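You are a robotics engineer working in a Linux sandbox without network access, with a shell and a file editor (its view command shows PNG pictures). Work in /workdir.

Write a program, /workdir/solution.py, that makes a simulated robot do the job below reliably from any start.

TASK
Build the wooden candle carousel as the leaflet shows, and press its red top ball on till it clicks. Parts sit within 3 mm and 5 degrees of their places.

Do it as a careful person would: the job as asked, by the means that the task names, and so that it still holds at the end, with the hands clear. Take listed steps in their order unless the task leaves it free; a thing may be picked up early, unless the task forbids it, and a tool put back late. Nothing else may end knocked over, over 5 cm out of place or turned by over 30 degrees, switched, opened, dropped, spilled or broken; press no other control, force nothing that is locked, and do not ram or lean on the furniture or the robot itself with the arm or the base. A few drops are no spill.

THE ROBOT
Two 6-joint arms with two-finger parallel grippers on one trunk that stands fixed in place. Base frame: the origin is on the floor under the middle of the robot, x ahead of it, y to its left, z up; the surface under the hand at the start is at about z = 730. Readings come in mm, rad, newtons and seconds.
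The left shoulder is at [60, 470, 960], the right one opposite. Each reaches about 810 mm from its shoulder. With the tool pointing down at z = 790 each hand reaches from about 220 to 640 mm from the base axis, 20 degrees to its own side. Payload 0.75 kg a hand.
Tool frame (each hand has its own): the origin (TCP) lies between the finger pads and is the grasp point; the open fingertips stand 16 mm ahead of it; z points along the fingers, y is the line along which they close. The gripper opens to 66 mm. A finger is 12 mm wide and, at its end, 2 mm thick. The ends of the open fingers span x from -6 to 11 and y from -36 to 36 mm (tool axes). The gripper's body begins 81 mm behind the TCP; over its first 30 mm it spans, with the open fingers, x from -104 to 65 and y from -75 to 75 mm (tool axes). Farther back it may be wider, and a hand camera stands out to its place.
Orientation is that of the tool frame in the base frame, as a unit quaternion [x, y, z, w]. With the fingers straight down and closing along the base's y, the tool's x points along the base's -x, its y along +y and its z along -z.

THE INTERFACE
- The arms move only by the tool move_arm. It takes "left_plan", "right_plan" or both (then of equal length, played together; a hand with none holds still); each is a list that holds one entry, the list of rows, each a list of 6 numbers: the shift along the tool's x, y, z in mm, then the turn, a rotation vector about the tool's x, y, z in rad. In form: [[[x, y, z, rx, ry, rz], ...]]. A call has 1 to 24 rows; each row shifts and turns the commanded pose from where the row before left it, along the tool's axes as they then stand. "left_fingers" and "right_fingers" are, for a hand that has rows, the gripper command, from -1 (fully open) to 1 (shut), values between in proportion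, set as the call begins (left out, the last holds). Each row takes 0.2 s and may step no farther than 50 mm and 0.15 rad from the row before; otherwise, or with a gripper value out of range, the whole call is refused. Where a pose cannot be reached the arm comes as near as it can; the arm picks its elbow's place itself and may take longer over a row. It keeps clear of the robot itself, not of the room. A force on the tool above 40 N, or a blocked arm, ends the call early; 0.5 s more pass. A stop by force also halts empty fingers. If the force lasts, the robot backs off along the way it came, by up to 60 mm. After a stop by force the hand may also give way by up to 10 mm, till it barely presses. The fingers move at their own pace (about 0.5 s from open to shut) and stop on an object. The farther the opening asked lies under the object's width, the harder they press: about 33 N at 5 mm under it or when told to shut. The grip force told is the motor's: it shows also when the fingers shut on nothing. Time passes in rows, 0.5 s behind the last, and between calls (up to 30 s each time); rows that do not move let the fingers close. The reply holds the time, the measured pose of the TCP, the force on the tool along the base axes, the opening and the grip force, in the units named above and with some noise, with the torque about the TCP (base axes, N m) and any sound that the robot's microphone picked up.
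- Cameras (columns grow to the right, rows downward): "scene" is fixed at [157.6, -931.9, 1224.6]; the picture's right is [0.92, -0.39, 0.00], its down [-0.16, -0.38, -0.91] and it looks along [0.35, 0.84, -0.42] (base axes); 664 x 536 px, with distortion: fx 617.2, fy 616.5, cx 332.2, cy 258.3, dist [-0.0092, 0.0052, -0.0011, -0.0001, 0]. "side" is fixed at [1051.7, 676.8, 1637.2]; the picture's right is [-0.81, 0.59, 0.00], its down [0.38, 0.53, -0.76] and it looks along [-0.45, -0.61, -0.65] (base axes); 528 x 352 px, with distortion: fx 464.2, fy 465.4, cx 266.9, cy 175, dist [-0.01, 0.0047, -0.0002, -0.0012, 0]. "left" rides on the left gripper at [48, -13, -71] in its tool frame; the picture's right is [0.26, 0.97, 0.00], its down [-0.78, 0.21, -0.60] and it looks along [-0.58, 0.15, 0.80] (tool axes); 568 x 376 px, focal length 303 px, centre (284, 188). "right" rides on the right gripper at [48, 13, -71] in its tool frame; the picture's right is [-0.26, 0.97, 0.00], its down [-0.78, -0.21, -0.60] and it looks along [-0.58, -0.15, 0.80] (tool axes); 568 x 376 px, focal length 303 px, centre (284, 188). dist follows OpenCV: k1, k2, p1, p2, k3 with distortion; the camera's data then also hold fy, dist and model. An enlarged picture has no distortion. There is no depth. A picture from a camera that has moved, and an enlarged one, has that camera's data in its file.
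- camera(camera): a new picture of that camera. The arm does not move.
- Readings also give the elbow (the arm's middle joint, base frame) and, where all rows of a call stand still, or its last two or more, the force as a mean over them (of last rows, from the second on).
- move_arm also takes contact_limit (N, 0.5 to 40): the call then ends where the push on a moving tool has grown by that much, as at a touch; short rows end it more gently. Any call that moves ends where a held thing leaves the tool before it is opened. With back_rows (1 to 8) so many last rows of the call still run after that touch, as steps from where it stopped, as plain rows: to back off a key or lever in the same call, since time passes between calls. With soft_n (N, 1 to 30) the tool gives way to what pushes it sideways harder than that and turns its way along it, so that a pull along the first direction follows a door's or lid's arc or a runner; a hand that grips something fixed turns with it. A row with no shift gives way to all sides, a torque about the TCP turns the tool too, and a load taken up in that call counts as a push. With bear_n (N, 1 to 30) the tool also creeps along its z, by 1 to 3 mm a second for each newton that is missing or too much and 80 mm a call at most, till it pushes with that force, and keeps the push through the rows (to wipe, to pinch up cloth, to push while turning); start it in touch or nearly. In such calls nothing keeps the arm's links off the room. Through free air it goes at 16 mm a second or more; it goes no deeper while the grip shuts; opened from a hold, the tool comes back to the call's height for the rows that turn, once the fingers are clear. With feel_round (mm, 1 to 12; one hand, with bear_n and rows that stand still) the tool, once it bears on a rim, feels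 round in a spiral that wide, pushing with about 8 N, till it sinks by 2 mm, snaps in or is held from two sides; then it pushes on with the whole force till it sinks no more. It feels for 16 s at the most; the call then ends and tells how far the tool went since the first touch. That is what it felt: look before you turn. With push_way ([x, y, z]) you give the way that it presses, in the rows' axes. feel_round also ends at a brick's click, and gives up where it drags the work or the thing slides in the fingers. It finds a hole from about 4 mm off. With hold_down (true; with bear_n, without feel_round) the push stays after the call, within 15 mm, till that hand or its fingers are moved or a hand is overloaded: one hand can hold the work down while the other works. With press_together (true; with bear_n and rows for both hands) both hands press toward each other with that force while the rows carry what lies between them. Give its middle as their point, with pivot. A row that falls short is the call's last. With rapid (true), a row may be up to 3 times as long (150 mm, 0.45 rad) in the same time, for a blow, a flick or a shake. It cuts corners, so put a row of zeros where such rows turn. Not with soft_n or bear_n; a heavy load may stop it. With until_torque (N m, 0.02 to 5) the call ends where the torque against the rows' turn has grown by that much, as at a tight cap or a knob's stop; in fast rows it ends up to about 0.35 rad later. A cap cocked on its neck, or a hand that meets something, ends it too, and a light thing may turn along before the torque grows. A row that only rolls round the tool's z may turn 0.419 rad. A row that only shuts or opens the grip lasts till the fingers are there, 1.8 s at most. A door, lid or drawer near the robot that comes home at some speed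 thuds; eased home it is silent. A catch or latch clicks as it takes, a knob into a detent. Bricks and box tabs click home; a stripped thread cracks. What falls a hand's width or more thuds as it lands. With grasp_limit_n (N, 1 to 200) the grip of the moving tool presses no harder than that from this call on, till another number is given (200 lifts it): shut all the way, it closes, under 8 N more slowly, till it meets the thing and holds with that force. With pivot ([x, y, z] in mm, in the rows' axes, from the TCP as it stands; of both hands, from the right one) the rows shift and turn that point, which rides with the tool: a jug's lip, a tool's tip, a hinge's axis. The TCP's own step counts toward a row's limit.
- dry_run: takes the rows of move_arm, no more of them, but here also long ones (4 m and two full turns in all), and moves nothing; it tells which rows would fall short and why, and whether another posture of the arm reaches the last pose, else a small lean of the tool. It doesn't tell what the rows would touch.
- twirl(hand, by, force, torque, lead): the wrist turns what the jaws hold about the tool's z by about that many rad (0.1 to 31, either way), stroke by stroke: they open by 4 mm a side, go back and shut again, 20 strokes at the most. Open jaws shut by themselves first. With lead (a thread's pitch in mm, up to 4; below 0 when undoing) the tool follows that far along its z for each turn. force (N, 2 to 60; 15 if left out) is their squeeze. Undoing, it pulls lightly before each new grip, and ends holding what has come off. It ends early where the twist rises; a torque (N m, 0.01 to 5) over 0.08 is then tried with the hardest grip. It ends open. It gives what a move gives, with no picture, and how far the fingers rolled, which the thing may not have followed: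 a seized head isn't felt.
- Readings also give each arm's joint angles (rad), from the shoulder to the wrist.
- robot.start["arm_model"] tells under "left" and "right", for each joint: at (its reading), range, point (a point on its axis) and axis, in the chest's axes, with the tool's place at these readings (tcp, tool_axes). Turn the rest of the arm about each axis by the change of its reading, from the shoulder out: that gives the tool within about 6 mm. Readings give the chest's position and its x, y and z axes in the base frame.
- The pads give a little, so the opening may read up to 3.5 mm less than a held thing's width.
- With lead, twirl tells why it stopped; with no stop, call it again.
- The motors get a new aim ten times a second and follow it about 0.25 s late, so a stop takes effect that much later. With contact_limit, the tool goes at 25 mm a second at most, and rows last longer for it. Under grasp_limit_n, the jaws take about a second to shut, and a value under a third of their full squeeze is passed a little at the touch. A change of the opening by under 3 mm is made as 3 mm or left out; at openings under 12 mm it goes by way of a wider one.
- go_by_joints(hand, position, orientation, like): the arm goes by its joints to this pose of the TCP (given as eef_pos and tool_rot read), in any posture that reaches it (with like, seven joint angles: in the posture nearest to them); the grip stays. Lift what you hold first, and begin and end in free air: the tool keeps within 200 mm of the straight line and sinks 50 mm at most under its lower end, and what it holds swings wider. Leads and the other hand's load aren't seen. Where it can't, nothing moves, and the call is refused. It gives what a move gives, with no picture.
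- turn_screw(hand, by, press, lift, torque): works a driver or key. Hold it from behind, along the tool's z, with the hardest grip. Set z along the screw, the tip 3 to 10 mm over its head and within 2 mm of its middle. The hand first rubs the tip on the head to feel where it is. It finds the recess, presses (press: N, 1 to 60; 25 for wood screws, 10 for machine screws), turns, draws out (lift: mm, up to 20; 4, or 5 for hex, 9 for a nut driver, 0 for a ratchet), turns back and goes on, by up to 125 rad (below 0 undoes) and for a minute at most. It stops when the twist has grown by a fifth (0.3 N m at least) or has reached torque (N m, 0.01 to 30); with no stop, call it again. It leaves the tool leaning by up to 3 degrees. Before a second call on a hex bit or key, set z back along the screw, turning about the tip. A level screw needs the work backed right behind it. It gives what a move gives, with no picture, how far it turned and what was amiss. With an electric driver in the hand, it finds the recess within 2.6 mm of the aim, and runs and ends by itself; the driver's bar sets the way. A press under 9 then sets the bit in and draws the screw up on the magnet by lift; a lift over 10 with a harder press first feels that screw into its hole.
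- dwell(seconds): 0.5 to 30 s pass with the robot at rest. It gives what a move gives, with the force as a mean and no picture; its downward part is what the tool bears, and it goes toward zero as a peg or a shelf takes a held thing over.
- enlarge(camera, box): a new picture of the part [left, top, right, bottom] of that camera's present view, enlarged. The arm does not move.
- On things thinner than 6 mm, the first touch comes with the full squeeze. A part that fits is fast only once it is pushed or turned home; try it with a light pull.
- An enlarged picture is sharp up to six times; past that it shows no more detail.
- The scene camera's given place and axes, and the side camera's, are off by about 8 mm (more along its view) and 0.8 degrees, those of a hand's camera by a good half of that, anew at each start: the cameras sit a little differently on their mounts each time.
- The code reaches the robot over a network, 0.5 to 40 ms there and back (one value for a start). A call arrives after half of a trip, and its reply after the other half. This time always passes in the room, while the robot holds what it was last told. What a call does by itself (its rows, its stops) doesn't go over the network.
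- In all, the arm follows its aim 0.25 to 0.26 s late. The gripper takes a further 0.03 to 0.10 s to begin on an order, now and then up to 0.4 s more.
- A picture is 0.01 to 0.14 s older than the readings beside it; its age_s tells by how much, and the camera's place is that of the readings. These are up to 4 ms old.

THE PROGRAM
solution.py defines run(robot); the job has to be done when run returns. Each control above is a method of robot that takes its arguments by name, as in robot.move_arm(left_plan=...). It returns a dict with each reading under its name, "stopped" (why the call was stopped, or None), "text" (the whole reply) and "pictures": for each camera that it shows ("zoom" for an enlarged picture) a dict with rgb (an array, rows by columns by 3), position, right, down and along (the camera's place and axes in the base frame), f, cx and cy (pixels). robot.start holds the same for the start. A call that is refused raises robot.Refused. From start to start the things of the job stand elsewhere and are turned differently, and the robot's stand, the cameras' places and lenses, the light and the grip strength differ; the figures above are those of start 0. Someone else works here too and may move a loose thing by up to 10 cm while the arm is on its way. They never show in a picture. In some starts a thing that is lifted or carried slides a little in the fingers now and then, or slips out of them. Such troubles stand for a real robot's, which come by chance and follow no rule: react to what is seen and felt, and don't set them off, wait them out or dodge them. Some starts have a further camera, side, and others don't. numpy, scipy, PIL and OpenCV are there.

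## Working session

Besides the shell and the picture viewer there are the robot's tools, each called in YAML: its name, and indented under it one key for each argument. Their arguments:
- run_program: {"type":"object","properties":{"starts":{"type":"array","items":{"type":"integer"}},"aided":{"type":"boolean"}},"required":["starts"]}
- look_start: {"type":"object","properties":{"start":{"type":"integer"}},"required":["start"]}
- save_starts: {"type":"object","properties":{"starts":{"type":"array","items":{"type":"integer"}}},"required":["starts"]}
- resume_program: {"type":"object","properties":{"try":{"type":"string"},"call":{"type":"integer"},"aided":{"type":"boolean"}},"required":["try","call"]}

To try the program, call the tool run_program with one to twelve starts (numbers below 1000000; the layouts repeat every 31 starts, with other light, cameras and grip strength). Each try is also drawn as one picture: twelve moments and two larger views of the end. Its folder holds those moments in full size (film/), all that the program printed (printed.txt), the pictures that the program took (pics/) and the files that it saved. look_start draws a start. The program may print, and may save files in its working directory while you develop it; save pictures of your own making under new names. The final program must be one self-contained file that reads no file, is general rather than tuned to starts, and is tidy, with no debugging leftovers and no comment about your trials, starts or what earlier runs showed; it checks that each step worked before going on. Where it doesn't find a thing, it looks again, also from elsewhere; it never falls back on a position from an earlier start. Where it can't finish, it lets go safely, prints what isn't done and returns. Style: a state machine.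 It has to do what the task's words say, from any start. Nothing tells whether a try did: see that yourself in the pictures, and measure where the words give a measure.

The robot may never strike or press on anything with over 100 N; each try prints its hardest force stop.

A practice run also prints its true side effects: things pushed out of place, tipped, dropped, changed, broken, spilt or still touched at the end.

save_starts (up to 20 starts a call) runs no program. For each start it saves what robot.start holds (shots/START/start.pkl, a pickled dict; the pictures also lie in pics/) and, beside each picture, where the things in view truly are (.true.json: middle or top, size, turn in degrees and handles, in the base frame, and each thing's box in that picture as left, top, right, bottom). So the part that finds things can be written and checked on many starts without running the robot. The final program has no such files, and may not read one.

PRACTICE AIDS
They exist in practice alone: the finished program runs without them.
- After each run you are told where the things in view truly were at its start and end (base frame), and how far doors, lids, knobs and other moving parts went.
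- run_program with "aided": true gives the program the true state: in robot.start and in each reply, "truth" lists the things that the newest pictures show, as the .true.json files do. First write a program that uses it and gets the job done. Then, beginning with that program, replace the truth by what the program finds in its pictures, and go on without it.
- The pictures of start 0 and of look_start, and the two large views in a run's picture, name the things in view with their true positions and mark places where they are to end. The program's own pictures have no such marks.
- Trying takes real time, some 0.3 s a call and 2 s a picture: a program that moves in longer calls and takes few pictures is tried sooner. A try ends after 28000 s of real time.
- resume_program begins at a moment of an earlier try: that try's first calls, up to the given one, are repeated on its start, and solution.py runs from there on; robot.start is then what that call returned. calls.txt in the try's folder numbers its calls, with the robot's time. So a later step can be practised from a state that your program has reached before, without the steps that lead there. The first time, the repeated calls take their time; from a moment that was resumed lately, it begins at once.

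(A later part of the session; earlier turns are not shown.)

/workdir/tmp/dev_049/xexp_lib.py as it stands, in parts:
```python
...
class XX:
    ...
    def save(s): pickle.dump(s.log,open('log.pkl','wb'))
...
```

run_program:
  starts: [28,29,30,37,38,39]

```text
start 28: the program ran to its end; ended at 2028 s after 1734 calls; force stops 0; side effects: none; picture: runs/050_start28/film.png
truly, at the start (base frame, mm): carousel base middle [485.0, 0.0, 744.0], turned -90.0 degrees; carousel turntable middle [566.0, -329.0, 829.0], turned -88.0 degrees; little fir tree middle [429.0, 396.0, 759.0], turned 148.0 degrees; turned post middle [424.0, -180.0, 811.0], turned -88.0 degrees; small red candle middle [359.0, -183.0, 773.0], turned -88.0 degrees; little fir tree middle [345.0, 112.0, 759.0], turned 15.0 degrees; turned post middle [428.0, -260.0, 811.0], turned -88.0 degrees; small red candle middle [363.0, -263.0, 773.0], turned -88.0 degrees; little fir tree middle [614.0, 170.0, 767.0], turned -117.0 degrees; turned post middle [431.0, -340.0, 811.0], turned -88.0 degrees; small red candle middle [366.0, -343.0, 773.0], turned -88.0 degrees; three-armed top frame middle [547.0, -203.0, 751.0], turned -88.0 degrees; vane hub middle [328.0, 178.0, 747.0], turned -152.0 degrees; wooden vane middle [311.0, 313.0, 745.0], turned 88.0 degrees; wooden vane middle [396.0, 310.0, 756.0], turned -90.0 degrees; wooden vane middle [442.0, 310.0, 756.0], turned -90.0 degrees
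truly, at the end (base frame, mm): carousel base middle [485.0, 0.0, 744.0], turned -90.0 degrees; carousel turntable middle [485.0, 0.0, 838.0], turned 30.0 degrees; little fir tree middle [459.0, 0.0, 795.0], turned -108.0 degrees; turned post middle [456.0, 50.0, 820.0], turned 149.0 degrees; small red candle middle [523.0, 65.0, 781.0], turned -141.0 degrees; little fir tree middle [498.0, -22.0, 795.0], turned 12.0 degrees; turned post middle [457.0, -50.0, 820.0], turned -119.0 degrees; small red candle middle [411.0, 0.0, 781.0], turned 58.0 degrees; little fir tree middle [498.0, 23.0, 795.0], turned 121.0 degrees; turned post middle [544.0, 0.0, 820.0], turned -120.0 degrees; small red candle middle [523.0, -65.0, 781.0], turned -138.0 degrees; three-armed top frame middle [500.0, 0.0, 888.0], turned -90.0 degrees; vane hub middle [485.0, 0.0, 911.0], turned 30.0 degrees; wooden vane middle [429.0, 31.0, 920.0], turned 150.0 degrees; wooden vane middle [541.0, -32.0, 920.0], turned -30.0 degrees; wooden vane middle [541.0, 33.0, 920.0], turned 30.0 degrees
The carousel is built, and its top ball has clicked on.

start 29: the program ran to its end; ended at 2191 s after 1964 calls; force stops 0; side effects: none; picture: runs/050_start29/film.png
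truly, at the start (base frame, mm): carousel base middle [535.0, -100.0, 744.0], turned -90.0 degrees; carousel turntable middle [605.0, -427.0, 829.0], turned -90.0 degrees; little fir tree middle [356.0, 55.0, 759.0], turned 52.0 degrees; turned post middle [470.0, -272.0, 811.0], turned -90.0 degrees; small red candle middle [405.0, -272.0, 773.0], turned -90.0 degrees; little fir tree middle [529.0, 295.0, 759.0], turned 31.0 degrees; turned post middle [470.0, -352.0, 811.0], turned -90.0 degrees; small red candle middle [405.0, -352.0, 773.0], turned -90.0 degrees; little fir tree middle [594.0, 303.0, 759.0], turned -127.0 degrees; turned post middle [470.0, -432.0, 811.0], turned -90.0 degrees; small red candle middle [405.0, -432.0, 773.0], turned -90.0 degrees; three-armed top frame middle [592.0, -300.0, 751.0], turned -90.0 degrees; vane hub middle [420.0, 80.0, 747.0], turned -90.0 degrees; wooden vane middle [400.0, 210.0, 756.0], turned -90.0 degrees; wooden vane middle [446.0, 210.0, 756.0], turned -90.0 degrees; wooden vane middle [492.0, 210.0, 756.0], turned -90.0 degrees
truly, at the end (base frame, mm): carousel base middle [536.0, -100.0, 744.0], turned -90.0 degrees; carousel turntable middle [536.0, -100.0, 838.0], turned -91.0 degrees; little fir tree middle [550.0, -78.0, 795.0], turned -170.0 degrees; turned post middle [508.0, -50.0, 820.0], turned 119.0 degrees; small red candle middle [574.0, -165.0, 781.0], turned 63.0 degrees; little fir tree middle [549.0, -123.0, 795.0], turned -68.0 degrees; turned post middle [507.0, -150.0, 821.0], turned -121.0 degrees; small red candle middle [462.0, -100.0, 781.0], turned 75.0 degrees; little fir tree middle [510.0, -100.0, 795.0], turned -96.0 degrees; turned post middle [594.0, -101.0, 820.0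], turned -107.0 degrees; small red candle middle [574.0, -36.0, 781.0], turned -135.0 degrees; three-armed top frame middle [551.0, -101.0, 888.0], turned -90.0 degrees; vane hub middle [536.0, -100.0, 911.0], turned -149.0 degrees; wooden vane middle [535.0, -35.0, 920.0], turned 91.0 degrees; wooden vane middle [592.0, -67.0, 920.0], turned 31.0 degrees; wooden vane middle [593.0, -131.0, 920.0], turned -29.0 degrees
The carousel is built, and its top ball has clicked on.

start 30: the program ran to its end; ended at 1969 s after 1656 calls; force stops 0; side effects: none; picture: runs/050_start30/film.png
truly, at the start (base frame, mm): carousel base middle [485.0, -50.0, 744.0], turned -90.0 degrees; carousel turntable middle [555.0, -377.0, 829.0], turned -90.0 degrees; little fir tree middle [510.0, 157.0, 767.0], turned -90.0 degrees; turned post middle [420.0, -222.0, 811.0], turned -90.0 degrees; small red candle middle [355.0, -222.0, 773.0], turned -90.0 degrees; little fir tree middle [311.0, 57.0, 759.0], turned -137.0 degrees; turned post middle [420.0, -302.0, 811.0], turned -90.0 degrees; small red candle middle [355.0, -302.0, 773.0], turned -90.0 degrees; little fir tree middle [612.0, 126.0, 767.0], turned -71.0 degrees; turned post middle [420.0, -382.0, 811.0], turned -90.0 degrees; small red candle middle [355.0, -382.0, 773.0], turned -90.0 degrees; three-armed top frame middle [542.0, -250.0, 751.0], turned -90.0 degrees; vane hub middle [370.0, 130.0, 747.0], turned -90.0 degrees; wooden vane middle [350.0, 260.0, 756.0], turned -90.0 degrees; wooden vane middle [396.0, 260.0, 756.0], turned -90.0 degrees; wooden vane middle [442.0, 260.0, 756.0], turned -90.0 degrees
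truly, at the end (base frame, mm): carousel base middle [485.0, -50.0, 744.0], turned -90.0 degrees; carousel turntable middle [485.0, -50.0, 838.0], turned 149.0 degrees; little fir tree middle [497.0, -73.0, 795.0], turned 14.0 degrees; turned post middle [456.0, 0.0, 820.0], turned 134.0 degrees; small red candle middle [523.0, 14.0, 781.0], turned -121.0 degrees; little fir tree middle [498.0, -28.0, 795.0], turned 7.0 degrees; turned post middle [456.0, -100.0, 820.0], turned -119.0 degrees; small red candle middle [410.0, -50.0, 781.0], turned -35.0 degrees; little fir tree middle [458.0, -50.0, 795.0], turned -89.0 degrees; turned post middle [543.0, -50.0, 820.0], turned -121.0 degrees; small red candle middle [522.0, -115.0, 781.0], turned -124.0 degrees; three-armed top frame middle [499.0, -50.0, 888.0], turned -90.0 degrees; vane hub middle [484.0, -50.0, 911.0], turned 90.0 degrees; wooden vane middle [428.0, -82.0, 920.0], turned -150.0 degrees; wooden vane middle [540.0, -18.0, 920.0], turned 30.0 degrees; wooden vane middle [485.0, 14.0, 920.0], turned 90.0 degrees
The carousel is built, and its top ball has clicked on.

start 37: the program ran to its end; ended at 1955 s after 1663 calls; force stops 0; side effects: none; picture: runs/050_start37/film.png
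truly, at the start (base frame, mm): carousel base middle [435.0, -50.0, 744.0], turned -90.0 degrees; carousel turntable middle [506.0, -374.0, 829.0], turned -89.0 degrees; little fir tree middle [277.0, 136.0, 767.0], turned -73.0 degrees; turned post middle [369.0, -220.0, 811.0], turned -89.0 degrees; small red candle middle [304.0, -221.0, 773.0], turned -89.0 degrees; little fir tree middle [460.0, 102.0, 767.0], turned -90.0 degrees; turned post middle [370.0, -300.0, 811.0], turned -89.0 degrees; small red candle middle [305.0, -301.0, 773.0], turned -89.0 degrees; little fir tree middle [520.0, 130.0, 767.0], turned -90.0 degrees; turned post middle [371.0, -380.0, 811.0], turned -89.0 degrees; small red candle middle [306.0, -381.0, 773.0], turned -89.0 degrees; three-armed top frame middle [491.0, -247.0, 751.0], turned -89.0 degrees; vane hub middle [279.0, 66.0, 746.0], turned 152.0 degrees; wooden vane middle [300.0, 260.0, 756.0], turned -90.0 degrees; wooden vane middle [346.0, 260.0, 756.0], turned -90.0 degrees; wooden vane middle [392.0, 260.0, 756.0], turned -90.0 degrees
truly, at the end (base frame, mm): carousel base middle [436.0, -50.0, 744.0], turned -91.0 degrees; carousel turntable middle [435.0, -50.0, 838.0], turned -90.0 degrees; little fir tree middle [449.0, -73.0, 795.0], turned -50.0 degrees; turned post middle [407.0, 0.0, 820.0], turned 105.0 degrees; small red candle middle [474.0, 14.0, 781.0], turned -130.0 degrees; little fir tree middle [410.0, -50.0, 795.0], turned -135.0 degrees; turned post middle [406.0, -100.0, 820.0], turned -121.0 degrees; small red candle middle [472.0, -116.0, 781.0], turned -179.0 degrees; little fir tree middle [448.0, -28.0, 795.0], turned 135.0 degrees; turned post middle [494.0, -51.0, 820.0], turned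 -122.0 degrees; small red candle middle [361.0, -49.0, 781.0], turned 76.0 degrees; three-armed top frame middle [450.0, -50.0, 888.0], turned -90.0 degrees; vane hub middle [435.0, -50.0, 911.0], turned 91.0 degrees; wooden vane middle [379.0, -18.0, 920.0], turned 151.0 degrees; wooden vane middle [434.0, 15.0, 920.0], turned 91.0 degrees; wooden vane middle [491.0, -82.0, 920.0], turned -29.0 degrees
The carousel is built, and its top ball has clicked on.

start 38: the program ran to its end; ended at 2512 s after 2019 calls; force stops 0; side effects: none; picture: runs/050_start38/film.png
truly, at the start (base frame, mm): carousel base middle [485.0, -100.0, 744.0], turned -90.0 degrees; carousel turntable middle [668.0, -403.0, 820.0], turned 106.0 degrees; little fir tree middle [305.0, 198.0, 759.0], turned 140.0 degrees; turned post middle [420.0, -272.0, 811.0], turned -90.0 degrees; small red candle middle [355.0, -272.0, 773.0], turned -90.0 degrees; little fir tree middle [304.0, 64.0, 759.0], turned 83.0 degrees; turned post middle [420.0, -352.0, 811.0], turned -90.0 degrees; small red candle middle [355.0, -352.0, 773.0], turned -90.0 degrees; little fir tree middle [570.0, 80.0, 767.0], turned -90.0 degrees; turned post middle [420.0, -432.0, 811.0], turned -90.0 degrees; small red candle middle [355.0, -432.0, 773.0], turned -90.0 degrees; three-armed top frame middle [542.0, -300.0, 751.0], turned -90.0 degrees; vane hub middle [370.0, 80.0, 747.0], turned -90.0 degrees; wooden vane middle [350.0, 210.0, 756.0], turned -90.0 degrees; wooden vane middle [396.0, 210.0, 756.0], turned -90.0 degrees; wooden vane middle [442.0, 210.0, 756.0], turned -90.0 degrees
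truly, at the end (base frame, mm): carousel base middle [485.0, -101.0, 744.0], turned -90.0 degrees; carousel turntable middle [485.0, -101.0, 838.0], turned 150.0 degrees; little fir tree middle [498.0, -123.0, 795.0], turned 172.0 degrees; turned post middle [457.0, -50.0, 820.0], turned 104.0 degrees; small red candle middle [522.0, -166.0, 781.0], turned -120.0 degrees; little fir tree middle [459.0, -101.0, 795.0], turned -21.0 degrees; turned post middle [456.0, -151.0, 820.0], turned -122.0 degrees; small red candle middle [410.0, -101.0, 781.0], turned 90.0 degrees; little fir tree middle [498.0, -79.0, 795.0], turned -164.0 degrees; turned post middle [543.0, -101.0, 820.0], turned -121.0 degrees; small red candle middle [523.0, -36.0, 781.0], turned -131.0 degrees; three-armed top frame middle [500.0, -101.0, 888.0], turned -91.0 degrees; vane hub middle [485.0, -101.0, 911.0], turned 30.0 degrees; wooden vane middle [541.0, -133.0, 920.0], turned -30.0 degrees; wooden vane middle [486.0, -166.0, 920.0], turned -90.0 degrees; wooden vane middle [484.0, -36.0, 920.0], turned 90.0 degrees
The carousel is built, and its top ball has clicked on.

start 39: the program ran to its end; ended at 2013 s after 1801 calls; force stops 0; side effects: none; picture: runs/050_start39/film.png
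truly, at the start (base frame, mm): carousel base middle [485.0, 0.0, 744.0], turned -90.0 degrees; carousel turntable middle [555.0, -327.0, 829.0], turned -90.0 degrees; little fir tree middle [510.0, 207.0, 767.0], turned -90.0 degrees; turned post middle [420.0, -172.0, 811.0], turned -90.0 degrees; small red candle middle [355.0, -172.0, 773.0], turned -90.0 degrees; little fir tree middle [510.0, 152.0, 767.0], turned -90.0 degrees; turned post middle [420.0, -252.0, 811.0], turned -90.0 degrees; small red candle middle [355.0, -252.0, 773.0], turned -90.0 degrees; little fir tree middle [611.0, 142.0, 767.0], turned 170.0 degrees; turned post middle [420.0, -332.0, 811.0], turned -90.0 degrees; small red candle middle [355.0, -332.0, 773.0], turned -90.0 degrees; three-armed top frame middle [542.0, -200.0, 751.0], turned -90.0 degrees; vane hub middle [309.0, 198.0, 746.0], turned 60.0 degrees; wooden vane middle [350.0, 311.0, 756.0], turned -90.0 degrees; wooden vane middle [396.0, 311.0, 756.0], turned -90.0 degrees; wooden vane middle [442.0, 311.0, 756.0], turned -90.0 degrees
truly, at the end (base frame, mm): carousel base middle [483.0, 0.0, 744.0], turned -89.0 degrees; carousel turntable middle [483.0, 0.0, 838.0], turned -89.0 degrees; little fir tree middle [497.0, -23.0, 795.0], turned 0.0 degrees; turned post middle [454.0, 49.0, 820.0], turned 150.0 degrees; small red candle middle [520.0, 65.0, 781.0], turned -134.0 degrees; little fir tree middle [496.0, 23.0, 795.0], turned 134.0 degrees; turned post middle [455.0, -51.0, 820.0], turned -121.0 degrees; small red candle middle [408.0, -1.0, 781.0], turned 54.0 degrees; little fir tree middle [458.0, 0.0, 795.0], turned 123.0 degrees; turned post middle [541.0, 0.0, 820.0], turned -149.0 degrees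; small red candle middle [521.0, -64.0, 781.0], turned -141.0 degrees; three-armed top frame middle [498.0, 0.0, 888.0], turned -89.0 degrees; vane hub middle [483.0, 0.0, 911.0], turned -28.0 degrees; wooden vane middle [426.0, 31.0, 920.0], turned 152.0 degrees; wooden vane middle [429.0, -35.0, 920.0], turned -148.0 degrees; wooden vane middle [541.0, -30.0, 920.0], turned -28.0 degrees
The carousel is built, and its top ball has clicked on.
```

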